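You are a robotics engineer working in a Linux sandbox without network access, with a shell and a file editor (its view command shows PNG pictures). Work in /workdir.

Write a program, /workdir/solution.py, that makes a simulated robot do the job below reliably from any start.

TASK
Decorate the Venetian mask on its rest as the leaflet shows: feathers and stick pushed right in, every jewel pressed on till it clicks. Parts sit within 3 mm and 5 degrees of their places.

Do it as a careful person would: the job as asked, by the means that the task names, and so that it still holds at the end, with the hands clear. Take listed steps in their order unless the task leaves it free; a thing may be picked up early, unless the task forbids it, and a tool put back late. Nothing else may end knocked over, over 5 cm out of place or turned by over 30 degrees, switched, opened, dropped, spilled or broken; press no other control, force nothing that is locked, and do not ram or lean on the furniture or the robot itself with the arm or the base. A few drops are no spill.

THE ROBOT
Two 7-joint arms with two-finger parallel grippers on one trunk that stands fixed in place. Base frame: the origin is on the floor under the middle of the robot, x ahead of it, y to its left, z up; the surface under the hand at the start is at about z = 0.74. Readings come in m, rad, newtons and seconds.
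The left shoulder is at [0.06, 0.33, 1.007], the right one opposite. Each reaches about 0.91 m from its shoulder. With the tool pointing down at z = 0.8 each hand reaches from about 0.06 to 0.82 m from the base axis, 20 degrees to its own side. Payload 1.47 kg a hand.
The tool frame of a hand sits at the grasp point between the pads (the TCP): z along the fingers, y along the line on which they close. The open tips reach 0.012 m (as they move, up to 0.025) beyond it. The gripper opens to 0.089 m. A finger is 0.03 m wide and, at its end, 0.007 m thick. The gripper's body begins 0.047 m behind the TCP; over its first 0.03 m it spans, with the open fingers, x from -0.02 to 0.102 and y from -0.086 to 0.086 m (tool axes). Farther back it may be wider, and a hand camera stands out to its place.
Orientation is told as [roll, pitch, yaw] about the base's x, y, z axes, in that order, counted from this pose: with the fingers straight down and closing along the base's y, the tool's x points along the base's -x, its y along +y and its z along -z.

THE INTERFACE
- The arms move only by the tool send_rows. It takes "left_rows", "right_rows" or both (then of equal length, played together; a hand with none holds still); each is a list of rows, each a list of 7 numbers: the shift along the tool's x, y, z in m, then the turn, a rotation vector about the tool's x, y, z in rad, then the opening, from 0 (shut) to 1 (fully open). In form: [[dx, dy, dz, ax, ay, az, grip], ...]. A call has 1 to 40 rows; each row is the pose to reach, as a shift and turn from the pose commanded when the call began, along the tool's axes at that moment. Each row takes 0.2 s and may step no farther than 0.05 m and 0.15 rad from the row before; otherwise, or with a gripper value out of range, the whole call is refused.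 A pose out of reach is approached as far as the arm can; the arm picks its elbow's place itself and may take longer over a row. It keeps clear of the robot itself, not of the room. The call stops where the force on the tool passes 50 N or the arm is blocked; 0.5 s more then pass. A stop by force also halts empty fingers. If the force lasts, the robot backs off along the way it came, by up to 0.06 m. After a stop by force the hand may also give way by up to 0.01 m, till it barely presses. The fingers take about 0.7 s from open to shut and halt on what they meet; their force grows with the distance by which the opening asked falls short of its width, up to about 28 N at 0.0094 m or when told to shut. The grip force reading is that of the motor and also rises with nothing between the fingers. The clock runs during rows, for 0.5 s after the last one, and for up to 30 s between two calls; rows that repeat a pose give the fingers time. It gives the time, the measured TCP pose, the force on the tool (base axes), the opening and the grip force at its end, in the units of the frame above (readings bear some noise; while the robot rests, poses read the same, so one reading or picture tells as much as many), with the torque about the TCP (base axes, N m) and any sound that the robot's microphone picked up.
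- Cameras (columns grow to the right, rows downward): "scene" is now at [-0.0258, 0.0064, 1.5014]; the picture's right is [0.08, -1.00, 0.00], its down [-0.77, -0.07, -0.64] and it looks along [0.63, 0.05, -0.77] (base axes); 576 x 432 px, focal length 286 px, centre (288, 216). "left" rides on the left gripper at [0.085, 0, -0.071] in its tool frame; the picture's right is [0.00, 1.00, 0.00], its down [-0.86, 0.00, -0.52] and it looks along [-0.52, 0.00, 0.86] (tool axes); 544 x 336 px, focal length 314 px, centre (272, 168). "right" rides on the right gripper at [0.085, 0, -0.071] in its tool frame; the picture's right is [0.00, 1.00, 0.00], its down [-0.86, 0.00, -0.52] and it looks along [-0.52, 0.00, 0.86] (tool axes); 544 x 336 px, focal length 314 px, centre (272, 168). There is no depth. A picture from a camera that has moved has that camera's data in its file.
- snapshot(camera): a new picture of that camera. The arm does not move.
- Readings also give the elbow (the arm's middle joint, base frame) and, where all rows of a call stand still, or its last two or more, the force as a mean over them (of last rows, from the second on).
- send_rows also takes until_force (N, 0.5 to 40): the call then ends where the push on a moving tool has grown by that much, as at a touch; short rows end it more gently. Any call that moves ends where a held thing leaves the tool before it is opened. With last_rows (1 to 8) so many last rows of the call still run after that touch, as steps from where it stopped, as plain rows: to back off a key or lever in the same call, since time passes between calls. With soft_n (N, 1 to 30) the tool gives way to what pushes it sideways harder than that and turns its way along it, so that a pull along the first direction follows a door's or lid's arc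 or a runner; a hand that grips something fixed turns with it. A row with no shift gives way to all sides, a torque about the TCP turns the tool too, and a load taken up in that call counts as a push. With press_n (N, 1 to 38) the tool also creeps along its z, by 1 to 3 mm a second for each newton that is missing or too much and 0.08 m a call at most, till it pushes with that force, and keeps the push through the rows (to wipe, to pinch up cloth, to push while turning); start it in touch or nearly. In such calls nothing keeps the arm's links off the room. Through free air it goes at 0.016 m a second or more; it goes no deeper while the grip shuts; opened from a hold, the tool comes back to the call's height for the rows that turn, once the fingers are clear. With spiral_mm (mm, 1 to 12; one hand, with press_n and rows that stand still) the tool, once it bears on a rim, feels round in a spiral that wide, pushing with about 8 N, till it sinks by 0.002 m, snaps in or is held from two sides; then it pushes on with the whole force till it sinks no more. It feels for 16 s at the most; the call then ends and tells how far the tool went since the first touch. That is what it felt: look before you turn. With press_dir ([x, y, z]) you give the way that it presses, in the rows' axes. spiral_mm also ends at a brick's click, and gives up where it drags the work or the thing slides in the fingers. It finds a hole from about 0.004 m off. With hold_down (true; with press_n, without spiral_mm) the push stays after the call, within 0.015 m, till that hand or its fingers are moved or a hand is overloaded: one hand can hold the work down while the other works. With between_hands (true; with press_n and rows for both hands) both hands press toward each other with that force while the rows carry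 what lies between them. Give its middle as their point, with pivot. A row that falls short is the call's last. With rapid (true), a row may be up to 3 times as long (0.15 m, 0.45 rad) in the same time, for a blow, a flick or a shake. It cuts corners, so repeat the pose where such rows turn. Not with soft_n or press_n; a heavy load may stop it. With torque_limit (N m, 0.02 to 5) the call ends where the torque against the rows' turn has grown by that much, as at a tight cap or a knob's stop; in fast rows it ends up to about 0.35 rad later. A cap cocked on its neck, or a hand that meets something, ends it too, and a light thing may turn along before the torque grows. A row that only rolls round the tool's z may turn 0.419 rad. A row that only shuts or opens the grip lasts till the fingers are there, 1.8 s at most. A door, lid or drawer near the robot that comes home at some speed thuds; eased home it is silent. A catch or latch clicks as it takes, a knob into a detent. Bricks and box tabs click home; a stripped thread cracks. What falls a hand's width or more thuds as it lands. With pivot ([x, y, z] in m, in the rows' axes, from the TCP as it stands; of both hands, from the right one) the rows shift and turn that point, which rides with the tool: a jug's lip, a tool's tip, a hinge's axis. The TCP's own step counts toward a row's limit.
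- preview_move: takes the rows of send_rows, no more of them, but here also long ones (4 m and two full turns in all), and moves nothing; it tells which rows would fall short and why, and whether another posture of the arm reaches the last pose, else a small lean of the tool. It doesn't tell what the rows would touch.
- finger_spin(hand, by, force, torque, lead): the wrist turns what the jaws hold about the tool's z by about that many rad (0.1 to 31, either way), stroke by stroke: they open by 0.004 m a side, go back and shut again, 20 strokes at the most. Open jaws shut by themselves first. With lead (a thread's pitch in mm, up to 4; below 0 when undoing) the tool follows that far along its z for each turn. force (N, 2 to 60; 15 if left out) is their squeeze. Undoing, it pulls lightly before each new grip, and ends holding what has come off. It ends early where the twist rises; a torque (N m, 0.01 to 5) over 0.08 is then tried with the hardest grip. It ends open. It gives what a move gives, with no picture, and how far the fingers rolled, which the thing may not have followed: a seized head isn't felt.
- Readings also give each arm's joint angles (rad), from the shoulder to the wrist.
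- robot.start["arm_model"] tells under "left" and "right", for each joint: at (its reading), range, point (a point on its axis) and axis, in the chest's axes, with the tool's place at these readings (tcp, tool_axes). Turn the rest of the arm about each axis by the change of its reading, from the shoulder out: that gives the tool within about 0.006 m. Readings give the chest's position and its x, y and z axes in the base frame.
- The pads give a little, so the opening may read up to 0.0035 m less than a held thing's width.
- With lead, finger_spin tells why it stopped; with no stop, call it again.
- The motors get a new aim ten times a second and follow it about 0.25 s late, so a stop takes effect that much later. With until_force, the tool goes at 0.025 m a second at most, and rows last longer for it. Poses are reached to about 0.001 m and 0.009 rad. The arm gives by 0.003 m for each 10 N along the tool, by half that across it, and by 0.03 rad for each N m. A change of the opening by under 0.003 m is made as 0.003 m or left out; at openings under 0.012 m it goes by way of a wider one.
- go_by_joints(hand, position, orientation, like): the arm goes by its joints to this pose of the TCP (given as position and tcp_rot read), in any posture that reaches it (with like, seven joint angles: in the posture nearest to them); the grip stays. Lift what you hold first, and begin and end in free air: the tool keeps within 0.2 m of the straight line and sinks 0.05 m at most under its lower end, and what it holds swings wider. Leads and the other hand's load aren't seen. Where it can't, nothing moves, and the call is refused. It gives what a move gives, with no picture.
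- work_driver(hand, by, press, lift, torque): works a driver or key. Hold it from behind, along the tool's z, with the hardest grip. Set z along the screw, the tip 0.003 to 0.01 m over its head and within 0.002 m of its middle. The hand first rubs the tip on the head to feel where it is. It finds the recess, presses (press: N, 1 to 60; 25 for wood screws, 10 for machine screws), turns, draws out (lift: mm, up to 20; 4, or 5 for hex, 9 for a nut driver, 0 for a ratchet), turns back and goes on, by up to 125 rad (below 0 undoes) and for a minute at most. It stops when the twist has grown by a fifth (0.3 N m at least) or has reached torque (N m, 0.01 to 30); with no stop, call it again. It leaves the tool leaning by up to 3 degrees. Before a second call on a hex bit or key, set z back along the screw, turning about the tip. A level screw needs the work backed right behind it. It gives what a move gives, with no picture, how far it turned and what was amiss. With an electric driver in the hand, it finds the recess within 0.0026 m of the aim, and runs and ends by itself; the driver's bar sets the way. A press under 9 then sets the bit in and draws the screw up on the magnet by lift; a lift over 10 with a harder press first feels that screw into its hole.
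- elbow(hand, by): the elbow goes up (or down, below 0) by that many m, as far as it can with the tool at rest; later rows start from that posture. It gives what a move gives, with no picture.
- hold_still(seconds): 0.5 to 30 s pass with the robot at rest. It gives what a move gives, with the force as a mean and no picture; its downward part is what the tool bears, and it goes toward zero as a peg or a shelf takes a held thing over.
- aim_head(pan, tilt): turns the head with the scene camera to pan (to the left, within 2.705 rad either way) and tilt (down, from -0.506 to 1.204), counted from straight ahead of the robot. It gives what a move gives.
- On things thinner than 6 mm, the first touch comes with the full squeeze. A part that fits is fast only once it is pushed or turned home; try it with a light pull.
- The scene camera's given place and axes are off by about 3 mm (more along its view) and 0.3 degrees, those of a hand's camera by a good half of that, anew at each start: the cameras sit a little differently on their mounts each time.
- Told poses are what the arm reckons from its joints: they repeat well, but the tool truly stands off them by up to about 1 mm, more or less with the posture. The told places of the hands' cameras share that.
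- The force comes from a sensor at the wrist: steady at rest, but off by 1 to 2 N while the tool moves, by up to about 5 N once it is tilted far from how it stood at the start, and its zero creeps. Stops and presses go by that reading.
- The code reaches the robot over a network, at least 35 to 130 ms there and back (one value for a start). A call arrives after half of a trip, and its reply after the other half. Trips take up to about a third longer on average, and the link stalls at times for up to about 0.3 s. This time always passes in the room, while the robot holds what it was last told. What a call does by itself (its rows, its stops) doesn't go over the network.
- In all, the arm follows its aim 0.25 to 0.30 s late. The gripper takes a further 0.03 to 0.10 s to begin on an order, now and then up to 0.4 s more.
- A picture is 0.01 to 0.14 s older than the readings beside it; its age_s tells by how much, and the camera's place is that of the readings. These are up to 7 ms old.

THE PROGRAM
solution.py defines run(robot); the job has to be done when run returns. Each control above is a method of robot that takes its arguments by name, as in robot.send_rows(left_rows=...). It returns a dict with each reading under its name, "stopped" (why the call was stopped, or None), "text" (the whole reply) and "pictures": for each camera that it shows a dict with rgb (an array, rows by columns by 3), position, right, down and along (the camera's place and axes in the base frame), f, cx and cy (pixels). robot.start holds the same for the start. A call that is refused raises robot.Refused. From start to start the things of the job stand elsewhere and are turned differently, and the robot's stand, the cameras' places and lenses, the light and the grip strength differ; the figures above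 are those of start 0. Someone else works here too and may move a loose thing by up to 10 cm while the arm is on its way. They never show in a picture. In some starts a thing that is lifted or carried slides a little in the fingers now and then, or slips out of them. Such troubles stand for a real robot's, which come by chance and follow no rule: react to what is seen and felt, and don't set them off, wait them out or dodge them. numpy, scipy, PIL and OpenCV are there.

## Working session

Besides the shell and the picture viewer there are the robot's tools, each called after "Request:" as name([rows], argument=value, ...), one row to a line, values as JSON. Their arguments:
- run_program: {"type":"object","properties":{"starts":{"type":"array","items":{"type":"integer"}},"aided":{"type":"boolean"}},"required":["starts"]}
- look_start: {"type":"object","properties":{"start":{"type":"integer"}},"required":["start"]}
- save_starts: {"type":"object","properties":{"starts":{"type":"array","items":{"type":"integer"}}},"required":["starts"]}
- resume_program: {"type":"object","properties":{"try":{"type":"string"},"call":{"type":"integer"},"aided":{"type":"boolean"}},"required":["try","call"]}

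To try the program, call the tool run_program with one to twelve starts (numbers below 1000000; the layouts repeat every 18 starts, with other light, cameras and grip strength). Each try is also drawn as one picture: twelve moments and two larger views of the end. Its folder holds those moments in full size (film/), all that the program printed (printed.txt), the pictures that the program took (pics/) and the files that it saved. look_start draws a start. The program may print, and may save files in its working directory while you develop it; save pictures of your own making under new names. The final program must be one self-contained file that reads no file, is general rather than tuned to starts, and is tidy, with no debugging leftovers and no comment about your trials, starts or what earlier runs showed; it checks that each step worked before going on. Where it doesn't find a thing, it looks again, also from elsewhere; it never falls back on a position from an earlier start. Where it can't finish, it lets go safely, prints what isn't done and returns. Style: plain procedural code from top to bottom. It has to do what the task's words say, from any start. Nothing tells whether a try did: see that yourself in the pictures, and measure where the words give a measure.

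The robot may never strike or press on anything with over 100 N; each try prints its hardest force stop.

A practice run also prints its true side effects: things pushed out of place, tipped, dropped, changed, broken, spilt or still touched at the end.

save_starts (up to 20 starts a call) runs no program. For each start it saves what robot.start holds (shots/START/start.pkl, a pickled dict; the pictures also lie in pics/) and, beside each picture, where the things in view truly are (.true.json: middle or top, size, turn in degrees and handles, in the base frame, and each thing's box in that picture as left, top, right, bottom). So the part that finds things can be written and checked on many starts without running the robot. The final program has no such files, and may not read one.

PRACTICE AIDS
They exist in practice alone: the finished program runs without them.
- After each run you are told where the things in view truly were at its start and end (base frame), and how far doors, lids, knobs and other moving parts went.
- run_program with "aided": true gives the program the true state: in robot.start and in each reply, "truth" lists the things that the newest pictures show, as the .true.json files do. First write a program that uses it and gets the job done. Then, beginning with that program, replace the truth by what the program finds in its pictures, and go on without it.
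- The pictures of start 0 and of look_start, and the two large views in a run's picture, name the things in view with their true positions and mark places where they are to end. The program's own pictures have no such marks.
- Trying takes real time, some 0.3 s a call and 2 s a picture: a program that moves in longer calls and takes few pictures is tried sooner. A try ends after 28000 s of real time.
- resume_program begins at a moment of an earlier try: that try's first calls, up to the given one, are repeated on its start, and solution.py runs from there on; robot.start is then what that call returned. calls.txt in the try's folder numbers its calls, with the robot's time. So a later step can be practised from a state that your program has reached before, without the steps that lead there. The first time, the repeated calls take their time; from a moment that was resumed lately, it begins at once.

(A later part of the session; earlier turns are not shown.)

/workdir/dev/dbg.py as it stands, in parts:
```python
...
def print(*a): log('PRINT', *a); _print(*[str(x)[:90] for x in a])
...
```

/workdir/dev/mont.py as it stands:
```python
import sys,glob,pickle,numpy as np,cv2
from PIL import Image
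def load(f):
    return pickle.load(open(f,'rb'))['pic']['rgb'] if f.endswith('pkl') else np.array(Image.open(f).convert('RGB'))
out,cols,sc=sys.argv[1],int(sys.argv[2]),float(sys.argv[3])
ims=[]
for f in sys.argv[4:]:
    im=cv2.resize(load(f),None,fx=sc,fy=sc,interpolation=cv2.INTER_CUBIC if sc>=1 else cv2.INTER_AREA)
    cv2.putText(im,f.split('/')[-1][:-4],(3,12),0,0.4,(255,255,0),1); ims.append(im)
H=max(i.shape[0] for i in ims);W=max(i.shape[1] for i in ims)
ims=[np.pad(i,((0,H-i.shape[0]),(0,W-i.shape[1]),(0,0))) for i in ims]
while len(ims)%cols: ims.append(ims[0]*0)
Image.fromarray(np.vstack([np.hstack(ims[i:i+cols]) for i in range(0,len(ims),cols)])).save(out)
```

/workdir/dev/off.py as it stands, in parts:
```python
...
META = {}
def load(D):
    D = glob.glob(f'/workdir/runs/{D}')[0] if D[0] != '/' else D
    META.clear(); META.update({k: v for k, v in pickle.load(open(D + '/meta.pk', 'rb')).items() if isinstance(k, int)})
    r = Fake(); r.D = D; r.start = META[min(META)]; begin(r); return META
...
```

```bash
cd /workdir/dev; cat p7_jewels.py p8_run.py dbg.py ed.py off.py rs.py
```

```text
# ---------------------------------------------------------------- jewels

RIGHTING_HEADING = 110 * DEG


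def floor_under(point):
    """The height of the board or the table at a point."""
    x, y, _ = apply(inv(state['board']), point)
    on_board = cv2.pointPolygonTest(np.float32(BOARD), (x, y), False) > 0
    return state['board'][2, 3] + (BOARD_Z if on_board else TABLE_Z)


def work_outlines():
    """The outlines of the mask and of the parts on it."""
    edges = [(state['mask'], MASK)] + [(place_of(name), layer[3]) for name in state['done']
                                       for layer in SHAPES.get(name, [])]
    return [apply(T, np.insert(edge_points(edge, False)[0], 2, 0, axis=1)) for T, edge in edges]


def loose_jewels(view):
    """Spots in a picture that may be jewels, off the mask."""
    level = state['board'][2, 3] + (BOARD_Z + TABLE_Z) / 2 + JEWEL_MIDDLE
    area = pose(onto(view, view['middle'], level), yaw_of(state['board']))
    size = view['at'][2, 3] - level
    work = [np.float32(project(view, edge)) for edge in work_outlines()]
    spots = []
    for point, amounts in spot_jewels(view, area, (0.6 * size, 1.1 * size)):
        pixel = project(view, point)
        point = onto(view, pixel, floor_under(point) + JEWEL_MIDDLE)
        x, y, _ = apply(inv(state['board']), point)
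        if -0.24 < x < 0.19 and abs(y) < 0.5 and all(cv2.pointPolygonTest(edge, pixel, True) < -4 for edge in work):
            spots.append((point, amounts))
    return spots


def promise(amounts, colour):
    """How much a spot looks like the wanted jewel. One that shows no stone may be any of them."""
    stone = max(amounts[c] for c in STONES)
    if stone < 0.06:
        return (amounts['gold'] + amounts['pearl']) if colour == 'pearl' else amounts['gold'] / 20
    return stone if colour != 'pearl' and amounts[colour] > stone / 2 else 0


def look_at_jewel(hand, point):
    """Pictures a jewel from two sides; gives its colour, its pose and the pictures."""
    views = []
    for side in sorted((1, -1), key=lambda s: s * (point[1] - arms[hand]['at'][1, 3])):
        travel(hand, above(tool(point + (-45 * MM, 80 * MM * side, 0), np.pi)), WIDE)
        views.append(picture(hand))
        near = [spot for spot, _ in spot_jewels(views[-1], pose(point), (15 * MM, 15 * MM))
                if norm(spot - point) < 25 * MM]
        if near and len(views) == 1:
            point = min(near, key=lambda spot: norm(spot - point))
    colour, J, share = fit_jewel(views, point)
    return (colour if share > 0.5 else None), J, views


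def find_jewel(peg):
    """Searches the work area for a peg's jewel; gives the hand over it, its pose and the pictures."""
    colour, tried = JEWELS[peg][0], []
    guess = state['last seen'].get(peg, apply(state['board'], (-0.16, 0.18, 0)))
    for view in overviews(guess):
        for point, amounts in sorted(loose_jewels(view), key=lambda spot: -promise(spot[1], colour)):
            if promise(amounts, colour) > 0.01 and all(norm(point - other) > 12 * MM for other in tried):
                hand = hand_for(point, apply(state['mask'], PEGS[peg]))
                if from_shoulder(hand, point)[0] > REACH - 0.05:
                    hand = hand_for(point, reach=0)
                seen, J, views = look_at_jewel(hand, point)
                if seen in (colour, None):
                    forget(point, 11 * MM)
                if seen == colour:
                    return hand, J, views
                tried.append(point)
    raise Trouble('its jewel was not found')


def obstacles(views, J):
    """Points that the fingers have to keep clear of: other jewels, the mask, the board's edge."""
    points = [circle(spot[:2], 8 * MM) for view in views for spot, _ in loose_jewels(view)
              if norm((spot - J[:3, 3])[:2]) > 11 * MM] + [edge[:, :2] for edge in work_outlines()]
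    if J[2, 3] < state['board'][2, 3] + BOARD_Z:
        points.append(apply(state['board'], np.insert(edge_points(BOARD, False)[0], 2, 0, axis=1))[:, :2])
    return np.insert(np.vstack(points), 2, 0, axis=1)


def jewel_grip(J, colour, heading, ahead):
    """The tool's pose that has a jewel's collar so far ahead of the middle of the pads."""
    collar = apply(J, (0, 0, -2.5 * MM))
    collar[2] = floor_under(collar) + MM
    return pose(collar, heading) @ tool((-ahead, 0, 0), 0, 0, jewel_width(colour))


def take_jewel(hand, colour, J, views, choices):
    """Grips a jewel in the best of the (heading, ahead, cost) choices for which the fingers have
    room; gives its pose in the tool's frame."""
    width, points = jewel_width(colour), obstacles(views, J)

    def worth(choice):
        G = jewel_grip(J, colour, *choice[:2])
        x, y, _ = abs(apply(inv(G), points)).T
        room = np.maximum(x - 15 * MM, y - width / 2 - 11 * MM).min()
        return min(room, 3 * MM) - choice[2] - MM * (wrist_room(hand, G) < 20 * DEG)

    heading, ahead, _ = max(choices, key=worth)
    travel(hand, raised(jewel_grip(J, colour, heading, ahead), 24 * MM), width + 24 * MM)
    tipped = tilt_of(J) > 20 * DEG
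    J, share = refine_jewel(views + [picture(hand)], colour, J, (2, 2, 10 * tipped, 10 * tipped))
    if share < 0.4:
        raise Trouble('the jewel has been moved')
    at = take(hand, raised(jewel_grip(J, colour, heading, ahead), -2.5 * MM), width, 3.5 * MM, width, (1 if tipped else 2) * MM)
    held = inv(at) @ J
    held[1, 3] = 0
    return held


def free_spot(near):
    """A place on the board in front of the mask with room to lean the hand, close to a point."""
    others = np.array([spot for view in state['overviews'].values() for spot, _ in loose_jewels(view)] + [UP])
    spots = [state['board'] @ pose((x * MM, y * MM, BOARD_Z), RIGHTING_HEADING)
             for x in (-155, -140, -125) for y in range(-40, 361, 10)]

    def worth(S):
        x, y, _ = apply(inv(S), others).T
        room = np.maximum(abs(x - 15 * MM) - 25 * MM, abs(y)).min()
        return min(room, 40 * MM) - 0.02 * norm(S[:3, 3] - near)

    return max(spots, key=worth)


def shift_jewel(hand, colour, J, views, spot):
    """Sets a jewel down on a spot, with a tipped one's stone pointing against the spot's heading."""
    azimuth = np.arctan2(J[1, 2], J[0, 2]) if tilt_of(J) > 20 * DEG else np.pi
    choices = [(azimuth + turn, ahead * MM, 3 * MM * abs(np.sin(turn)) + abs(ahead) * 0.1 * MM)
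               for turn in np.arange(0, 360, 15) * DEG for ahead in (-10, -7, 0, 7, 10)]
    held = take_jewel(hand, colour, J, views, choices)
    at = arms[hand]['at']
    foot = pose(np.r_[(at @ held)[:2, 3], floor_under(J[:3, 3])], azimuth + np.pi)
    down = spot @ inv(foot) @ at
    travel(hand, raised(down, 6 * MM))
    feel(hand, raised(down, -4 * MM))
    release(hand, 4 * MM)


def turn_jewel(hand, colour, J, views):
    """Rolls a tipped jewel by leaning the hand: off its stone onto its side, or from there to
    where it drops onto its base."""
    heading = np.arctan2(-J[1, 2], -J[0, 2])
    lean = min(60 * DEG, tilt_of(J) - 80 * DEG) if tilt_of(J) > 108 * DEG else 60 * DEG
    held = take_jewel(hand, colour, J, views, [(heading, 9.5 * MM, 0)])
    at = arms[hand]['aim']
    collar = apply(at @ held, (0, 0, -2.5 * MM))
    way = [raised(pose(collar, heading, lean * share) @ inv(pose(collar, heading)) @ at, 8 * MM)
           for share in np.linspace(0, 1, 7)]
    move(hand, *way, rest=2)
    feel(hand, raised(way[-1], -10 * MM), step=MM)
    release(hand, 4 * MM)


def pick_jewel(peg):
    """Finds a peg's jewel, stands it up if need be, and grips it; gives the hand, and the jewel's
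    place in the tool's frame."""
    colour, top = JEWELS[peg][0], apply(state['mask'], PEGS[peg])
    hand, J, views = find_jewel(peg)
    spot = None
    for _ in range(8):
        tipped = tilt_of(J) > 20 * DEG
        if not tipped and from_shoulder(hand, top)[0] < REACH:
            choices = [(np.pi + turn, ahead * MM, abs(turn) * 0.3 * MM + (abs(ahead) - 7) * 0.4 * MM)
                       for turn in np.arange(-180, 180, 15) * DEG for ahead in (-7, -10)]
            return hand, take_jewel(hand, colour, J, views, choices)[:3, 3]
        if tipped and spot is not None and unit(J[:2, 2]) @ spot[:2, 0] < -0.85:
            turn_jewel(hand, colour, J, views)
        else:
            spot = free_spot(J[:3, 3] if tipped else top)
            shift_jewel(hand, colour, J, views, spot)
            J = raised(spot, JEWEL_MIDDLE)
        hand = 'left' if tipped else hand_for(J[:3, 3], top)
        seen, J, views = look_at_jewel(hand, J[:3, 3])
        if seen != colour:
            raise Trouble('the jewel is not where it was set down')
    raise Trouble('the jewel does not stay upright')


def press(hand, force):
    """Presses down; tells whether a click was heard. The arm gives outward under such a load, so
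    the command leans toward the shoulder."""
    arm = arms[hand]
    bearing = from_shoulder(hand, arm['at'][:3, 3])[1]
    way = -UP - 0.35 * pose(yaw=bearing)[:3, 0]
    stopped = feel(hand, shifted(arm['aim'], way * force * 1.1 * MM), force=force, step=1.5 * MM)
    clicked = any(sound in str(state['reply'].get('heard')) for sound in ('snap', 'click'))
    if not stopped:
        move(hand, arm['at'], step=5 * MM)
    return clicked


def set_jewel(peg):
    """Presses a jewel onto its peg till it clicks."""
    colour, heading = JEWELS[peg]
    hand, held = pick_jewel(peg)
    arm = arms[hand]

    def on_peg(height, nudge=(0, 0)):
        jewel = state['mask'] @ pose(PEGS[peg], heading * DEG) @ pose((*nudge, JEWEL_MIDDLE + height))
        return jewel @ DOWN @ pose(-held)

    travel(hand, on_peg(16 * MM))
    for nudge in NUDGES:
        view = picture(hand)
        J, share = refine_jewel([view], colour, pose(apply(view['tool'], held)), (1, 0.3, 0, 0))
        follow_mask(view)
        approach(hand, on_peg(3 * MM, nudge))
        feel(hand, on_peg(-8 * MM, nudge), force=3, step=MM)
        if arm['at'][2, 3] < on_peg(-1.5 * MM)[2, 3]:
            break
        move(hand, on_peg(16 * MM), step=6 * MM, rest=1)
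    else:
        raise Trouble('the jewel does not find its peg')
    clicked = press(hand, 28)
    release(hand, 2.5 * MM)
    if not clicked:
        top = state['mask'] @ tool(PEGS[peg] + UP * jewel_rings(colour)[1][-1, 0], heading * DEG)
        set_grip(hand, 0)
        approach(hand, raised(top, 9 * MM))
        feel(hand, raised(top, -6 * MM))
        clicked = press(hand, 39) or arm['at'][2, 3] < top[2, 3] + 1.7 * MM
        move(hand, above(arm['aim']), step=8 * MM)
    if not clicked:
        raise Trouble('the jewel did not click')


# ---------------------------------------------------------------- the job

def persist(step, name):
    """Tries a step a few times, letting go safely after each failure; tells whether it worked."""
    for _ in range(5):
        try:
            let_go()
            step(*[name] * (step is not prepare))
            state['done'].append(name)
            return True
        except (Trouble, state['robot'].Refused) as trouble:
            print(f'{name}: {trouble}')
            state['last seen'][name] = min((arm['at'][:3, 3] for arm in arms.values()), key=lambda at: at[2])
    return False


def run(robot):
    begin(robot)
    steps = ([(prepare, 'finding the mask')] + [(insert_rod, name) for name in SOCKETS]
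             + [(lay_flat, name) for name in FLATS] + [(set_jewel, peg) for peg in JEWELS]
             + [(push_home, name) for name in list(SOCKETS)[1:] + ['stick']])
    for step, name in steps:
        if name == 'upper middle':
            state['overviews'].clear()
        if not persist(step, name):
            break
    let_go()
    for hand in arms:
        park(hand)

import pickle as _pk, time as _time, traceback as _tb
np.set_printoptions(precision=1, suppress=True, linewidth=200)
_log = {'f': None, 'calls': 0, 'meta': {}, 'depth': 0, 'name': '', 'truth': [], 'M0': None}
def log(*a):
    if _log['f'] is None: _log['f'] = open('log.txt', 'w')
    _log['f'].write(f"[{_log['calls']}] " + ' '.join(str(x) for x in a) + '\n'); _log['f'].flush()
def _six(T): return np.r_[T[:3, 3] * 1e3, Rotation.from_matrix(T[:3, :3]).as_euler('xyz') / DEG]
def _s(v): return '(' + ' '.join(f'{x:.1f}' for x in v) + ')'
def _rel(T): return _s(_six(inv(state['board']) @ T if 'board' in state else T))
def _tell(*names):
    for t in _log['truth']:
        if 'yaw' in t and any(n in t['name'] for n in names) and 'board' in state:
            log('      truth', t['name'], _s((t['centre'] - state['board'][:3, 3]) * 1e3), t['yaw'], t['tilt'])
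class Spy:
    def __init__(s, r): s._r = r; s.start = r.start; s.Refused = r.Refused
    def __getattr__(s, n):
        f = getattr(s._r, n)
        def g(**k):
            _log['calls'] += 1
            r = f(**k)
            if n == 'send_rows':
                h = 'left' if 'left_rows' in k else 'right'
                extra = [l[:150] for l in r['text'].split('\n') if not l.startswith(('left', 'right', 'chest', 'head', 't:', 'stopped in row'))]
                st = r['stopped'] or ''
                if extra or st or k.get('until_force', 5) != 5:
                    log('    mv', h[0], k.get('until_force', ''), _s((r[h + '_position'] + arms[h]['offset'] - state['board'][:3, 3]) * 1e3) if 'board' in state else '', 'F', _s(r[h + '_contact_force']), 'w', round(r[h + '_opening'] * 1e3, 1), 'T' if 'as much as was asked' in st else st[:140], *extra)
            if n == 'snapshot':
                if 'heard' in r['text']: log('HEARD in snapshot', r['text'])
                c = k['camera']; _log['truth'] = r.get('truth', [])
                d = {a: b for a, b in state['reply'].items() if a.startswith(('left_', 'right_'))}
                d.update(pic={a: b for a, b in r['pictures'][c].items() if a != 'rgb'}, cam=c, gains=state['gains'][c].copy(), mount=arms[c]['mount'] if c in arms else None,
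                         truth=_log['truth'], name=_log['name'], where=[f.name for f in _tb.extract_stack()[:-2] if f.name != 'w'][-1], **{a: state.get(a) for a in ('mask', 'board')}, done=list(state['done']), offsets={h: arms[h]['offset'] for h in arms})
                _log['meta'][_log['calls']] = d; cv2.imwrite(f"v{_log['calls']:03d}.png", np.uint8(r['pictures'][c]['rgb'])[..., ::-1])
            return r
        return g
def _trace(name, show):
    f = globals()[name]
    def w(*a, **k):
        r = f(*a, **k); show(r, *a, **k); return r
    globals()[name] = w
def _nm(shape): return next((n for n, s in SHAPES.items() if s is shape), 'work')
def _key(): n = _log['name']; return JEWELS[n][0] + (' s' if JEWELS[n][0] == 'pearl' else ' j') if n in JEWELS else n.replace(' brow', ' yellow').replace(' frill', ' pink')
def _near(J):
    L = [t for t in _log['truth'] if 'jewel' in t['name'] or 'stud' in t['name']]
    if not L: return ''
    t = min(L, key=lambda t: norm(t['centre'] - J[:3, 3])); return f"err {_s((J[:3, 3] - t['centre']) * 1e3)} {t['name'][:5]} T{t['tilt']}"
_trace('search', lambda r, v, sh, *a: log('  search', _nm(sh), f'{r[0]:.2f}', _rel(r[1])))
_trace('fit_outline', lambda r, v, sh, *a: log('  fit', _nm(sh), len(v), f'{r[1]:.2f}', _rel(r[0])))
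_trace('refine_jewel', lambda r, v, c, T, *a: log('  jewel', c, len(v), f'{r[1]:.2f}', _s(apply(inv(state['board']), r[0][:3, 3]) * 1e3), 'moved', _s((r[0] - T)[:3, 3] * 1e3), 'tilt', round(tilt_of(r[0]) / DEG), 'az', round(np.arctan2(r[0][1, 2], r[0][0, 2]) / DEG), _near(r[0])))
_trace('take', lambda r, h, G, w, *a: log('  take', h, _rel(r @ DOWN), 'off', _s((r - G)[:3, 3] * 1e3), 'w', round(w * 1e3, 1), round(arms[h]['opening'] * 1e3, 1), state['reply'][h + '_grasp_force']))
_trace('sight', lambda r, h, n, held: (log('  SIGHT', n, _s(_six(inv(held) @ r))), _tell(_key(), 'card mask')))
_trace('check_part', lambda r, h, n: (log('  CHECK', n, _s(np.r_[r[:3] * 1e3, r[3:] / DEG])), _tell(_key())))
_trace('calibrate', lambda r, h: log('  CAL', h, _s(_six(state['mask'])), _s(_six(inv(MOUNT) @ arms[h]['mount']))))
_persist = persist
def persist(step, name):
    _log['name'] = name; log('STEP', name, 't', state['reply'].get('t'), 'cpu', round(_time.process_time()))
    if step is push_home and name == 'purple feather':
        for h in arms: park(h)
        picture('scene'); log('BEFORE PUSH'); _tell('feather', 'stick', 'card mask', 'board')
    _log['meta'][name + '2' * (step is push_home)] = _pk.dumps((_log['calls'], {k: v for k, v in state.items() if k not in ('robot', 'overviews', 'reply')}, arms))
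    return True if state['done'].count(name) > (step is push_home) else _persist(step, name)
_print = print
def print(*a): log('PRINT', *a); _print(*[str(x)[:90] for x in a])
_run = run
def run(robot):
    try:
        _run(Spy(robot))
        if 'truth' in robot.start:
            _log['name'] = 'end'; picture('scene'); _tell('feather', 'stick', 'card mask')
    finally:
        _pk.dump(_log['meta'], open('meta.pk', 'wb'))
import glob
def ed(*pairs):
    for a,b in zip(pairs[::2],pairs[1::2]):
        fs=[f for f in sorted(glob.glob('/workdir/dev/p[0-9]_*.py'))+['/workdir/dev/dbg.py'] if a in open(f).read()]
        if len(fs)!=1 or open(fs[0]).read().count(a)!=1: print('!!! NO UNIQUE MATCH',fs,a[:70]); continue
        s=open(fs[0]).read(); open(fs[0],'w').write(s.replace(a,b))
def fn(src):
    """replaces whole top-level functions by name; unknown ones go in front of the next known one"""
    import re
    pend=''
    for part in re.split(r'\n\n\n(?=def )',src.strip('\n')):
        name=re.match(r'def (\w+)',part).group(1)
        for f in sorted(glob.glob('/workdir/dev/p[0-9]_*.py')):
            s=open(f).read(); m=re.search(r'^def %s\(.*?(?=\n\n\n|\n*\Z)'%name,s,re.S|re.M)
            if m: open(f,'w').write(s[:m.start()]+pend+part+s[m.end():]); pend=''; break
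        else: pend+=part+'\n\n\n'
    if pend: print('!!! NOT PLACED',pend[:60])
def rm(*names):
    import re
    for name in names:
        for f in sorted(glob.glob('/workdir/dev/p[0-9]_*.py')):
            s=open(f).read(); open(f,'w').write(re.sub(r'^def %s\(.*?(\n\n\n|\Z)'%name,'',s,flags=re.S|re.M).rstrip('\n')+'\n')
# offline harness: loads the solution's parts and replays saved pictures: load(run dir); V(call number)
import glob, pickle, time, os, sys
from PIL import Image
for _f in sorted(glob.glob('/workdir/dev/p[0-9]_*.py')): exec(compile(open(_f).read(), _f, 'exec'))
np.set_printoptions(precision=2, suppress=True, linewidth=170)
class Fake:
    def snapshot(s, camera): return {'pictures': {camera: s.d['pic']}}
META = {}
def load(D):
    D = glob.glob(f'/workdir/runs/{D}')[0] if D[0] != '/' else D
    META.clear(); META.update({k: v for k, v in pickle.load(open(D + '/meta.pk', 'rb')).items() if isinstance(k, int)})
    r = Fake(); r.D = D; r.start = META[min(META)]; begin(r); return META
def V(n):
    d = META[n]; r = state['robot']; d['pic']['rgb'] = cv2.imread(f'{r.D}/v{n:03d}.png')[..., ::-1]; r.d = d
    for h in arms: arms[h]['offset'] = d['offsets'][h]
    read(d); state['gains'][d['cam']] = d['gains']; state.update({k: d[k] for k in ('mask', 'board', 'done')})
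    state['work'] = SHAPES['mask'] + [(FLATS[f][0], FLATS[f][3] * CARD, CARD, FLATS[f][1], []) for f in d['done'] if f in FLATS]
    if d['cam'] != 'scene': arms[d['cam']]['mount'] = d['mount']
    v = picture(d['cam']); v['d'] = d; return v
def save(a, n='a'):
    Image.fromarray(np.clip(a, 0, 255).astype(np.uint8)).save(f'/workdir/pics/{n}.png')
for _f in glob.glob('/workdir/pics/a.png'): os.remove(_f)
def sheet(ims, cols, n='a'):
    H = max(i.shape[0] for i in ims); W = max(i.shape[1] for i in ims)
    ims = [np.pad(i, ((0, H - i.shape[0]), (0, W - i.shape[1]), (0, 0))) for i in ims]
    while len(ims) % cols: ims.append(ims[0] * 0)
    save(np.vstack([np.hstack(ims[i:i + cols]) for i in range(0, len(ims), cols)]), n)
def draw(v, shape, T, sc=1, im=None):
    if im is None: im = cv2.resize(np.clip(v['rgb'] * (.6 + .4 * v['clear'][..., None]) + 40 * (1 - v['clear'][..., None]), 0, 255).astype(np.uint8), None, fx=sc, fy=sc, interpolation=cv2.INTER_CUBIC)
    r = match_edges(v, shape, T, 2); e = misfit(v, T, r)
    for p, ee, s in zip(project(v, apply(T, r[:, :3])), e, r[:, 7]):
        cv2.circle(im, tuple(np.int32(np.round((p + .5) * sc - .5))), 1 if sc > 1 else 0, (0, 255, 0) if abs(ee) < 1.2 and s > .3 else (255, 0, 0), -1)
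    return im
def jdraw(vs, c, T, gain=1.3):
    o = []
    for v in vs:
        p = jewel_patch(v, T[:3, 3]); im = cv2.resize(np.clip(sample(v['rgb'], p['pixels']) * gain, 0, 255).astype(np.uint8), None, fx=2.5, fy=2.5, interpolation=cv2.INTER_CUBIC)
        for sh in draw_jewel(p, c, T):
            cv2.drawContours(im, cv2.findContours(np.uint8(cv2.resize(np.float32(sh), None, fx=2.5, fy=2.5) > .5), cv2.RETR_LIST, 1)[0], -1, (255, 0, 255), 1)
        o.append(im)
    return np.hstack(o)
def six(T): u = untwist(T); return np.r_[u[:3] * 1e3, u[3:] / DEG]
TRUE = {0:(.477,.13),1:(.427,-.07),2:(.527,-.02),3:(.527,-.07),4:(.477,.08),5:(.577,.03),6:(.527,.03),7:(.577,.03),8:(.527,.03),9:(.477,.08),10:(.577,-.07),11:(.527,-.07),12:(.527,-.02),13:(.477,.08),14:(.477,.08),15:(.477,-.02),16:(.427,-.07),17:(.527,.03)}
# rs.py rundir step [extra.py]: builds solution.py that resumes at the start of that step; prints the call
import sys,pickle,base64,os,glob
D=glob.glob('/workdir/runs/'+sys.argv[1])[0]; m=pickle.load(open(D+'/meta.pk','rb')); blob=m[sys.argv[2]]; n=pickle.loads(blob)[0]
while n in m: n-=1
open('/tmp/res.py','w').write(f'''
import base64 as _b64
_begin = begin
def begin(robot):
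    _begin(robot); n, s, a = _pk.loads(_b64.b64decode({base64.b64encode(blob)!r})); _log['calls'] = {n}
    state.update(s)
    for h in arms: arms[h].update(a[h])
''')
os.system('/workdir/dev/mk.sh /tmp/res.py '+' '.join(sys.argv[3:])); print('resume',os.path.basename(D),n)
```

View /workdir/start0/pics/000_scene.png

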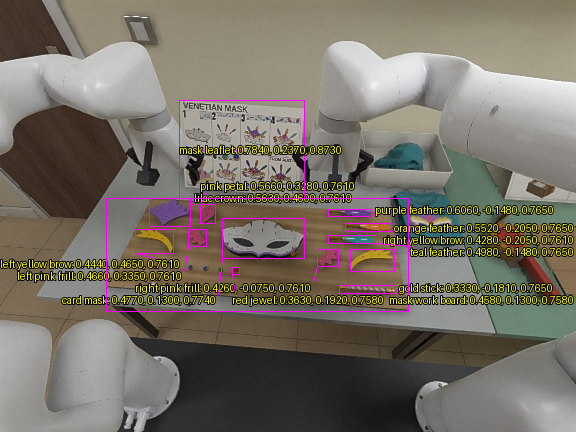

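```bash
cd /workdir/dev; cat c26.py; cat c27.py; cat st.py; cat lint.py; cat pv.sh; ls ../runs; ls ../runs/022_start37 | head -20
```

```text
from off import *
def clutter(view, frame, extent):
    grid, pixels = plan_view(view, frame, extent, 2 * MM)
    hue, saturation, value = cv2.split(cv2.cvtColor(sample(cv2.blur(view['rgb'],(3,3)), pixels), cv2.COLOR_RGB2HSV))
    usual = cv2.medianBlur(np.uint8(np.clip(value, 0, 255)), 11)
    bare = (abs(hue - 32) < 12) & (abs(saturation - 0.39) < 0.24) & (abs(value - usual) < 0.09 * usual + 2)
    return grid, bare, sample(view['clear'], pixels) > .99, sample(view['rgb'], pixels)
ims=[]
for s,n in ((48,166),(48,256),(41,400),(41,429),(37,349),(50,229),(40,237),(46,278),(49,299),(43,85),(50,251),(46,323)):
    load(f'022_start{s}'); v=V(n); z=state['board'][2,3]+BOARD_Z
    g,b,c,rgb=clutter(v,pose(onto(v,v['middle'],z)),(.16,.26))
    rgb[~b&c]=rgb[~b&c]*.4+[0,0,150]; rgb[~c]*=.3
    ims.append(cv2.resize(rgb.transpose(1,0,2)[::-1,::-1],None,fx=2,fy=2,interpolation=0))
sheet(ims,3)
from off import *
for D in sorted(glob.glob(f'/workdir/runs/{sys.argv[1]}*')):
    load(D); print('==',D[-2:]); M=None; last=None; o=[]
    for k,d in META.items():
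        T={t['name']:t for t in d['truth'] if 'yaw' in t}
        m=[t for n,t in T.items() if 'card mask' in n]; s=[t for n,t in T.items() if 'gold stick' in n]
        if m and s and 'stick' in d['done']:
            r=(s[0]['centre']-m[0]['centre'])*1e3; out=(r[:2]-[-103,-133])@[-.847,-.531]
            key=(round(out,1),*((m[0]['centre'][:2]-TRUE[int(D.split('start')[1])%18])*1e3).round().astype(int).tolist())
            if key!=last: o.append(f"{k}{''.join(w[0] for w in d['name'].split())}:{key[0]}({key[1]},{key[2]})")
            last=key
    print(' '.join(o))
import sys,re,glob
for f in sorted(glob.glob(f'/workdir/runs/{sys.argv[1]}_*/log.txt')):
    out=[];cur=None
    for l in open(f):
        m=re.search(r'STEP (.*) t ([\d.]+)',l)
        if m: cur=[''.join(w[0] for w in m[1].split()),0,'']; out.append(cur); t=m[2]
        if re.search(r'mv . [23] \(',l): cur[1]+=1
        if ' 39 (' in l: cur[2]+='p'
        if 'PRINT' in l: cur[2]+='!'
        if 'CAL' in l: cur[2]+=' '+l.split('(')[1].split()[2]
    print(f.split('/')[3][9:],' '.join(f'{a}{b}{c}' for a,b,c in out),'t',t)
import sys,builtins,symtable,ast
src=open('/workdir/solution.py').read(); g={}; exec(src,g); used=set()
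def walk(t):
    for s in t.get_symbols():
        if s.is_global() and s.is_referenced():
            used.add(s.get_name())
            if t.get_name()!="top" and s.get_name() not in g and not hasattr(builtins,s.get_name()): print('undefined',s.get_name(),'in',t.get_name())
    for c in t.get_children(): walk(c)
walk(symtable.symtable(src,'s','exec'))
u=[n for n in g if src.count(n)<2 and n not in('run','__builtins__','__doc__') and n[0]!='_']
if u: print('unused',u)
print(len(src.split('\n')),'lines')
#!/bin/sh
# pv.sh rundir cols scale call...  -> pics/m1.png
rm -f /workdir/pics/m1.png; cd /workdir/runs/$1 || exit; c=$2; s=$3; shift 3
python3 /workdir/dev/mont.py /workdir/pics/m1.png $c $s $(printf 'v%03d.png ' "$@")
002_start1
003_start0
004_start0
005_start7
005_start8
006_start8
007_start24
007_start31
007_start32
007_start4
007_start5
007_start7
008_start0
009_start0
010_start0
011_start0
012_start0
013_start0
014_start0
015_start0
016_start0
017_start0
018_start0
019_start0
020_start0
021_start0
022_start37
022_start40
022_start41
022_start43
022_start46
022_start48
022_start49
022_start50
calls.txt
film
film.png
log.txt
meta.pk
pics
printed.txt
solution.py
v004.png
v006.png
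v008.png
v010.png
v012.png
v014.png
v017.png
v026.png
v028.png
v030.png
v032.png
v034.png
```

```bash
cd /workdir/dev; sed -i "s/(s\[0\]\['centre'\]-m\[0\]\['centre'\])/(np.array(s[0]['centre'])-m[0]['centre'])/; s/(m\[0\]\['centre'\]\[:2\]-TRUE/(np.array(m[0]['centre'][:2])-TRUE/" c27.py; python3 c27.py 022; python3 st.py 022
```

```text
== 37
64pf:0.8(1,1) 79pf:1.4(0,0) 83pf:0.8(0,-1) 87pf:1.7(0,-1) 243c:3.6(0,0) 396rc:5.0(0,1)
== 40
64pf:-0.0(0,1) 81pf:0.8(0,0) 103of:2.2(0,0) 120tf:2.8(0,1) 191lf:2.2(0,0) 220p:2.8(0,1) 235p:3.6(1,1)
== 41
116pf:-0.0(0,1) 131pf:1.4(0,1) 137pf:2.2(0,1) 267c:5.0(0,1) 286c:5.8(1,1) 303lb:5.3(1,1) 379p:6.1(1,1) 460rc:5.0(0,1) 467lc:5.8(0,1) 505rob:6.7(1,1) 532lib:5.8(0,1)
== 43
64pf:0.8(1,1) 81pf:1.7(0,0)
== 46
64pf:-0.0(0,1) 81pf:0.8(0,0) 160c:3.6(0,1) 175c:3.1(0,0) 266p:3.9(1,0)
== 48
64pf:1.4(1,1) 81pf:1.4(0,0) 99of:1.9(0,0) 117tf:2.8(0,0)
== 49
64pf:-0.0(0,1) 82pf:0.8(0,0) 195c:2.2(0,0) 243rb:2.5(0,-1) 282p:3.4(1,-1) 342lm:3.1(0,0) 367rc:3.6(0,0) 387lc:3.6(0,1) 452lib:5.0(0,1)
== 50
66pf:0.8(1,1) 83pf:0.8(0,0) 101of:1.4(0,0) 155lb:2.2(1,0) 212p:1.4(0,0)
37 ftm0 777.2 776.9 s1 pf9! of1!! tf1 c1 lb1 rb1 lf1 rf1 p1 um1 lm1p rc0!!!!! t 709.0
40 ftm0 777.8 777.1 s1 pf1 of1 tf1 c1 lb1 rb1 lf2 rf1 p1 um0!!!!! t 441.7
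41 ftm0 777.5 777.3! 777.0 777.8 s4 pf2 of2!! tf4 c2 lb1 rb1 lf1! rf1 p1 um1p lm1 rc1 lc1p rob1 rib1 lib1! lob0!!!!! t 1085.8
43 ftm0 777.0 777.2 s1 pf1 of0!!!!! t 159.7
46 ftm0 777.2 776.8 s1 pf1 of1! tf1 c1 lb1 rb1 lf1 rf1 p4 um0!!!!! t 501.4
48 ftm0 777.2 777.6 s1 pf1 of1 tf1 c1 lb1 rb0!!!!! t 282.2
49 ftm0 776.9 776.9 s1 pf1 of1!! tf1 c1 lb1 rb1 lf1 rf1 p1 um1! lm1p rc1 lc1p rob1 rib1 lib1 lob0!!!!! t 855.3
50 ftm0 776.8 777.1 s1 pf1 of1 tf1 c1 lb1 rb1 lf1 rf1 p1 um0!!!!! t 418.2
```

```bash
cd /workdir/runs/022_start43; grep -n "STEP" log.txt | head -40; awk '/STEP upper middle/,0' log.txt | head -90 | cut -c1-170
```

```text
1:[0] STEP finding the mask t 0.0 cpu 0
16:[42] STEP stick t 79.0 cpu 1
35:[62] STEP purple feather t 120.3 cpu 2
56:[81] STEP orange feather t 159.7 cpu 2
```

```bash
cd /workdir/runs/022_start49; awk '/STEP upper middle/,/STEP left crown/' log.txt | cut -c1-150 | head -90
```

```text
[297] STEP upper middle t 560.5 cpu 12
[303]   jewel pearl 2 0.76 (-206.4 194.6 -32.4) moved (-0.2 -0.2 -0.5) tilt 180 az 0 err (1.7 -0.5 -1.5) blue  T128
[306]   jewel pearl 3 0.76 (-206.7 194.6 -32.6) moved (-0.4 0.1 -0.2) tilt 173 az -180 err (1.3 -0.4 -1.7) blue  T128
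[308]     mv l 2.5 (-206.7 193.9 -11.8) F (-0.1 0.1 0.4) w 20.8 T
[310]   take left (-206.6 193.9 -10.7 -0.2 -0.1 179.8) off (-0.1 -0.8 2.8) w 14.0 14.8 27.6
[314]     mv l 2.5 (-154.5 279.7 0.1) F (0.0 0.0 0.4) w 14.8 T
[320]   jewel blue 2 0.89 (-155.7 281.9 -20.7) moved (-0.1 0.1 0.2) tilt 130 az 126 err (-0.6 -1.1 -0.8) blue  T128
[320] PRINT upper middle: the jewel is not where it was set down
[324]   jewel pearl 2 0.80 (-188.5 -8.5 -18.9) moved (-0.1 -0.2 0.3) tilt 0 az 0 err (-0.2 -0.5 0.1) white T0
[327]   jewel pearl 3 0.81 (-188.4 -8.5 -19.1) moved (0.0 0.0 -0.3) tilt 0 az 0 err (-0.2 -0.5 -0.2) white T0
[329]     mv l 2.5 (-195.3 -8.7 -0.7) F (0.2 0.0 0.1) w 20.8 T
[331]   take left (-195.1 -8.2 1.3 0.0 0.1 -179.8) off (0.3 0.3 3.8) w 14.0 14.0 28.5
[335]   jewel pearl 1 0.40 (46.8 -2.0 36.3) moved (0.2 0.1 -0.0) tilt 0 az 0 err (0.1 0.2 0.2) white T0
[335]   fit work 1 0.93 (-0.1 -0.8 -0.0 0.0 -0.0 -0.4)
[337]     mv l 3 (40.1 -1.3 37.4) F (0.0 -0.1 1.0) w 14.0 T
[338]     mv l 28 (39.4 -0.4 33.4) F (-0.7 1.3 3.5) w 14.0 T heard: snap
[340] STEP lower middle t 631.2 cpu 15
[344]   jewel red 2 0.84 (-114.7 61.2 -19.0) moved (-0.1 -0.1 0.3) tilt 0 az 0 err (-0.5 -0.7 -0.1) red j T0
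[347]   jewel red 3 0.82 (-114.7 61.5 -19.6) moved (-0.0 0.3 -0.6) tilt 0 az 0 err (-0.6 -0.5 -0.7) red j T0
[349]     mv l 2.5 (-122.3 61.3 -0.7) F (-0.6 -0.3 1.6) w 26.0 T
[351]   take left (-122.2 61.5 1.2 -0.2 0.1 -180.0) off (-0.5 0.0 3.7) w 19.0 18.9 27.7
[355]   jewel red 1 0.39 (18.6 -0.6 35.9) moved (-0.2 0.1 -0.0) tilt 0 az 0 err (-0.2 -0.5 -1.2) red j T1
[355]   fit work 1 0.81 (-0.6 -0.3 -0.0 0.0 -0.0 -0.1)
[357]     mv l 3 (11.0 -0.3 38.5) F (-0.2 0.0 0.0) w 18.9 T
[358]     mv l 28 (9.7 -0.8 33.3) F (-0.2 0.9 2.0) w 18.9 T
[363]     mv l 2.5 (18.4 0.4 47.9) F (0.2 -0.3 0.9) w 0.0 T
[364]     mv l 39 (18.2 0.6 46.8) F (-1.2 1.1 3.0) w 0.0 T heard: snap
[365] STEP right crown t 673.4 cpu 16
[369]   jewel green 2 0.91 (-114.9 106.4 -19.3) moved (-0.0 -0.0 0.1) tilt 0 az 0 err (-0.8 -0.5 0.6) green T0
[372]   jewel green 3 0.90 (-114.9 106.4 -19.5) moved (0.0 -0.0 -0.2) tilt 0 az 0 err (-0.7 -0.6 0.4) green T0
[374]     mv l 2.5 (-121.9 106.2 -0.5) F (-0.3 0.1 0.9) w 21.2 T
[376]   take left (-121.8 106.5 1.3 0.0 -0.1 180.0) off (0.0 0.1 3.8) w 14.0 14.0 27.7
[380]   jewel green 1 0.47 (36.3 -38.5 32.0) moved (0.1 -0.1 -0.0) tilt 0 az 0 err (-0.4 -0.3 -0.1) green T0
[380]   fit work 1 0.81 (-0.5 -0.3 -0.0 0.0 -0.0 -0.1)
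[382]     mv l 3 (36.7 -45.8 32.5) F (0.0 -0.2 0.6) w 14.0 T
[383]     mv l 28 (36.0 -45.1 29.1) F (-0.3 -0.3 1.3) w 14.0 T heard: snap
[385] STEP left crown t 708.0 cpu 17
```

```bash
cd /workdir/runs; grep -h "PRINT" 022_start*/log.txt | cut -c1-200 | sort | uniq -c | sort -k2 | awk '{$1="";print}' | head -60; cat 022_start49/calls.txt | sed -n '300,345p' | cut -c1-110
```

```text
 [106] PRINT purple feather: it does not go into its socket
 [110] PRINT orange feather: it was not found
 [112] PRINT orange feather: it was not found
 [115] PRINT orange feather: it was not found
 [144] PRINT orange feather: it was not found
 [147] PRINT orange feather: it was not found
 [164] PRINT right brow: stopped in row 3 (right hand): the held thing left the tool; the commanded pose is now the measured one
 [169] PRINT orange feather: it was not found
 [172] PRINT orange feather: it was not found
 [174] PRINT orange feather: it was not found
 [191] PRINT right brow: it was not found
 [199] PRINT orange feather: it was not found
 [204] PRINT orange feather: it was not found
 [219] PRINT right brow: it was not found
 [234] PRINT orange feather: it was not found
 [247] PRINT right brow: it was not found
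 [260] PRINT right brow: stopped in row 2 (right hand): the held thing left the tool; the commanded pose is now the measured one
 [313] PRINT upper middle: the jewel is not where it was set down
 [320] PRINT upper middle: the jewel is not where it was set down
 [331] PRINT upper middle: its jewel was not found
 [333] PRINT left frill: it has shifted in the fingers
 [356] PRINT upper middle: the jewel does not stay upright
 [381] PRINT upper middle: its jewel was not found
 [386] PRINT upper middle: its jewel was not found
 [406] PRINT upper middle: the left arm fell short
 [407] PRINT right crown: stopped in row 5 (left hand): the held thing left the tool; the commanded pose is now the measured one
 [407] PRINT upper middle: the left arm fell short
 [408] PRINT upper middle: the left arm fell short
 [409] PRINT upper middle: the left arm fell short
 [41] PRINT finding the mask: the right arm fell short
 [431] PRINT upper middle: its jewel was not found
 [444] PRINT upper middle: its jewel was not found
 [446] PRINT right crown: its jewel was not found
 [481] PRINT right crown: its jewel was not found
 [485] PRINT upper middle: its jewel was not found
 [506] PRINT upper middle: its jewel was not found
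 [521] PRINT right crown: its jewel was not found
 [533] PRINT upper middle: its jewel was not found
 [557] PRINT right crown: its jewel was not found
 [558] PRINT upper middle: its jewel was not found
 [565] PRINT left outer brow: the left arm fell short
 [566] PRINT left outer brow: the left arm fell short
 [567] PRINT left outer brow: the left arm fell short
 [568] PRINT left outer brow: the left arm fell short
 [569] PRINT left outer brow: the left arm fell short
 [585] PRINT left inner brow: its jewel was not found
 [657] PRINT left outer brow: its jewel was not found
 [708] PRINT left outer brow: its jewel was not found
 [748] PRINT left outer brow: its jewel was not found
 [794] PRINT left outer brow: its jewel was not found
 [844] PRINT left outer brow: its jewel was not found
300 564.7 s send_rows
301 564.8 s snapshot
302 567.4 s send_rows
303 567.5 s snapshot
304 569.7 s send_rows
305 572.7 s send_rows
306 572.8 s snapshot
307 574.4 s send_rows
308 577.3 s send_rows
309 578.3 s send_rows
310 579.5 s send_rows
311 581.4 s send_rows
312 584.6 s send_rows
313 587.6 s send_rows
314 589.8 s send_rows
315 591.1 s send_rows
316 593.5 s send_rows
317 597.1 s send_rows
318 597.2 s snapshot
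319 599.1 s send_rows
320 599.2 s snapshot
321 602.6 s send_rows
322 602.7 s snapshot
323 604.5 s send_rows
324 604.6 s snapshot
325 606.7 s send_rows
326 608.9 s send_rows
327 609.0 s snapshot
328 610.6 s send_rows
329 613.6 s send_rows
330 614.4 s send_rows
331 615.6 s send_rows
332 617.3 s send_rows
333 619.5 s send_rows
334 620.6 s send_rows
335 620.6 s snapshot
336 622.2 s send_rows
337 624.5 s send_rows
338 628.3 s send_rows
339 629.5 s send_rows
340 631.2 s send_rows
341 633.3 s send_rows
342 633.4 s snapshot
343 635.2 s send_rows
344 635.3 s snapshot
345 638.2 s send_rows
```

```bash
cd /workdir/runs/022_start48; awk '/^\[24[89]\]|^\[25[0-9]\]|^\[26[0-9]\]/' log.txt | cut -c1-190; cd /workdir/dev; cat > c28.py <<'E'
from off import *
for D in sorted(glob.glob(f'/workdir/runs/{sys.argv[1]}*')):
    load(D); o=[]; was={'left':0,'right':0}
    for k,d in META.items():
        for h in was:
            j=np.array(d[h+'_joint angles']); w=int(max(abs(j[[0,2,4]]))>2.1)
            if w!=was[h]: o.append(f"  {k} {d['name']} {d['where']} {h[0]} {'WOUND' if w else 'ok'} {np.round(j,1)} {np.round(d[h+'_position'],2)}")
            was[h]=w
    print(D[-2:]); print('\n'.join(o[:6]))
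E
python3 c28.py 022; ./pv.sh 022_start48 2 1 166 256
```

```text
[250]   search right brow 0.52 (-44.1 -241.0 -13.0 0.0 0.0 -0.0)
[250]   fit right brow 1 0.63 (-45.2 -238.5 -14.6 -0.0 0.0 1.2)
[252]   search right brow 0.17 (-41.1 -244.5 -13.0 0.0 0.0 -10.0)
[252]   fit right brow 1 0.84 (-41.6 -240.8 -13.8 -0.0 0.0 -5.8)
[254]   search right brow 0.71 (-40.9 -238.5 -13.7 0.0 0.0 0.2)
[254]   fit right brow 1 0.70 (-40.6 -237.7 -13.9 0.0 0.5 -1.1)
[256]   fit right brow 2 0.93 (-44.6 -239.1 -24.4 -8.2 10.7 -0.1)
[256]   fit right brow 1 0.92 (-44.5 -239.1 -24.5 -8.2 10.7 -0.2)
[258]     mv r 2.5 (-10.6 -341.1 4.2) F (-0.3 -0.6 0.0) w 43.9 T
[260]     mv r  (-9.7 -340.7 8.2) F (-0.1 -0.7 0.0) w 28.9 stopped in row 2 (right hand): the held thing left the tool; the commanded pose is now the measured one
[260] PRINT right brow: stopped in row 2 (right hand): the held thing left the tool; the commanded pose is now the measured one
[263]       truth purple feather (100.7 78.4 -14.6) -55.0 3
[263]       truth orange feather (124.7 -0.6 -14.6) -90.0 3
[263]       truth teal feather (100.7 -78.6 -14.6) -124.0 3
[263]       truth gold stick (-105.3 -135.6 -15.6) 122.0 3
37
  26 finding the mask calibrate l WOUND [-2.5  1.1  2.1  2.3 -0.9  1.6 -1.3] [0.3  0.6  0.99]
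  45 stick overviews r WOUND [-2.3  1.1  2.4  2.8 -0.7  1.4  0.6] [ 0.3  -0.35  0.91]
  47 stick look_at_part r ok [-2.   1.3  2.   2.8 -1.1  1.4 -0.8] [ 0.33 -0.35  0.85]
  49 stick look_at_part r WOUND [-2.7  0.7  2.5  3.  -0.6  0.8 -1.2] [ 0.28 -0.35  0.81]
  122 purple feather overviews r ok [-1.8  0.2  1.9  2.1 -0.3  1.2  0.2] [ 0.51 -0.34  0.98]
  148 orange feather overviews r WOUND [-1.9  0.5  2.3  2.4 -0.4  1.1  0.6] [ 0.42 -0.24  0.94]
40
  123 crown overviews r WOUND [-2.5  1.1  2.1  2.3 -0.9  1.6 -1.3] [ 0.3  -0.6   0.98]
  160 right brow look_at_part r ok [-1.3  0.8  1.5  2.2 -0.9  1.1 -0.8] [ 0.5  -0.29  0.84]
  178 left frill look_at_part r WOUND [-2.4  1.3  2.1  2.3 -1.   1.8 -1.2] [ 0.3  -0.6   0.98]
  200 right frill look_at_part r ok [-0.8  0.9  1.5  2.2 -1.   1.2 -1.1] [ 0.45 -0.09  0.84]
  218 petal overviews r WOUND [-2.3  1.4  2.2  2.3 -1.   1.9 -1.1] [ 0.3  -0.6   0.98]
  356 upper middle look_at_jewel r ok [-1.6  1.3  1.8  2.6 -1.2  1.4  1. ] [ 0.39 -0.29  0.83]
41
  57 finding the mask calibrate l WOUND [-2.  -0.8  2.3  1.5  0.7  1.1 -2.7] [0.6  0.03 0.84]
  66 finding the mask calibrate l ok [-1.4 -0.4  0.5  2.4  0.2  1.2 -2.3] [0.3  0.6  0.98]
  152 orange feather overviews l WOUND [-2.2 -1.   1.9  0.9  0.9  1.7  0.1] [0.65 0.03 0.98]
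  155 orange feather overviews l ok [-1.4 -0.4  0.5  2.4  0.2  1.2 -2.3] [0.3  0.6  0.98]
  162 orange feather overviews r WOUND [-2.3  1.4  2.2  2.3 -1.   1.9 -1.1] [ 0.3  -0.6   0.98]
  164 orange feather overviews l WOUND [-2.3 -0.8  1.9  1.4  0.8  1.5 -0.4] [0.66 0.3  0.98]
43
  92 orange feather overviews l WOUND [-2.2 -1.   2.   0.9  0.9  1.6  0.1] [0.65 0.03 0.98]
  95 orange feather overviews l ok [-1.3 -0.4  0.4  2.4  0.2  1.2 -2.2] [0.3  0.6  0.98]
  104 orange feather overviews l WOUND [-2.3 -0.8  2.   1.3  0.7  1.5 -0.3] [0.66 0.3  0.98]
  106 orange feather overviews l ok [-1.1 -0.6  1.4  2.2  0.7  1.1 -0.1] [0.45 0.15 0.91]
  110 orange feather overviews l WOUND [-2.6 -0.7  2.   1.3  0.6  1.5 -0.6] [0.64 0.46 1.01]
  112 orange feather overviews l ok [-1.7 -0.3  1.2  2.   0.3  1.3 -0.6] [0.49 0.46 1.01]
46
  430 upper middle overviews r WOUND [ 1.7  0.4 -2.7  2.4  0.2  1.2 -2.3] [ 0.3  -0.6   0.98]
  439 upper middle look_at_jewel r ok [ 1.2  0.9 -1.1  1.7  0.8  1.1 -0.1] [ 0.6  -0.12  0.83]
  444 upper middle overviews r WOUND [ 1.7  0.4 -2.7  2.4  0.2  1.2 -2.3] [ 0.3  -0.6   0.98]
  463 upper middle overviews r ok [ 1.5  0.2 -2.   2.   0.2  1.2 -0.5] [ 0.49 -0.5   1.01]
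  488 upper middle overviews r WOUND [ 1.6  0.5 -2.6  2.4  0.3  1.2 -2.3] [ 0.3  -0.6   0.98]
  501 upper middle look_at_jewel r ok [ 1.3  1.  -1.2  1.7  1.   1.2 -0.2] [ 0.6  -0.12  0.84]
48
  26 finding the mask calibrate l WOUND [-2.6  1.   2.1  2.3 -0.8  1.5 -1.3] [0.3  0.6  0.99]
  139 left brow look_at_part l ok [-2.  -0.   2.   2.4  0.1  0.7 -1.7] [0.47 0.35 0.84]
  141 left brow look_at_part l WOUND [-2.3 -0.4  2.2  2.3  0.5  0.7 -2. ] [0.52 0.35 0.81]
49
  355 lower middle set_jewel l WOUND [ 2.7 -0.5 -2.1  2.1 -0.5  0.9  0.9] [0.49 0.08 0.83]
  367 right crown look_at_jewel l ok [ 1.8 -0.4 -1.1  2.7 -0.5  0.7  1.1] [0.32 0.11 0.83]
  380 right crown set_jewel l WOUND [ 2.9 -0.6 -2.2  1.9 -0.6  0.9  2.5] [0.51 0.04 0.83]
  387 left crown look_at_jewel l ok [ 1.8 -0.7 -1.1  2.8 -0.8  0.9  1.5] [0.25 0.11 0.84]
  400 left crown set_jewel l WOUND [ 2.4 -1.1 -1.7  2.  -1.1  1.3 -0.4] [0.51 0.13 0.83]
  412 right outer brow look_at_jewel l ok [ 1.8 -0.8 -1.2  2.7 -0.9  1.   1.3] [0.32 0.15 0.83]
50
  45 stick overviews r WOUND [-1.7  0.8  2.2  2.6 -0.7  1.2  1. ] [ 0.35 -0.2   0.91]
  49 stick look_at_part r ok [-1.4  1.1  1.8  2.6 -1.1  1.3 -0.4] [ 0.38 -0.2   0.84]
  121 crown overviews r WOUND [-2.3  1.4  2.2  2.2 -1.   1.9 -1.1] [ 0.3  -0.6   0.98]
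  158 right brow look_at_part r ok [-1.3  1.2  1.7  2.2 -1.2  1.4 -0.7] [ 0.5  -0.29  0.84]
  176 left frill look_at_part r WOUND [-2.2  1.6  2.2  2.2 -1.1  2.  -1. ] [ 0.3  -0.6   0.98]
  194 right frill look_at_part r ok [-0.8  1.3  1.7  2.2 -1.3  1.5 -0.9] [ 0.45 -0.09  0.84]
```

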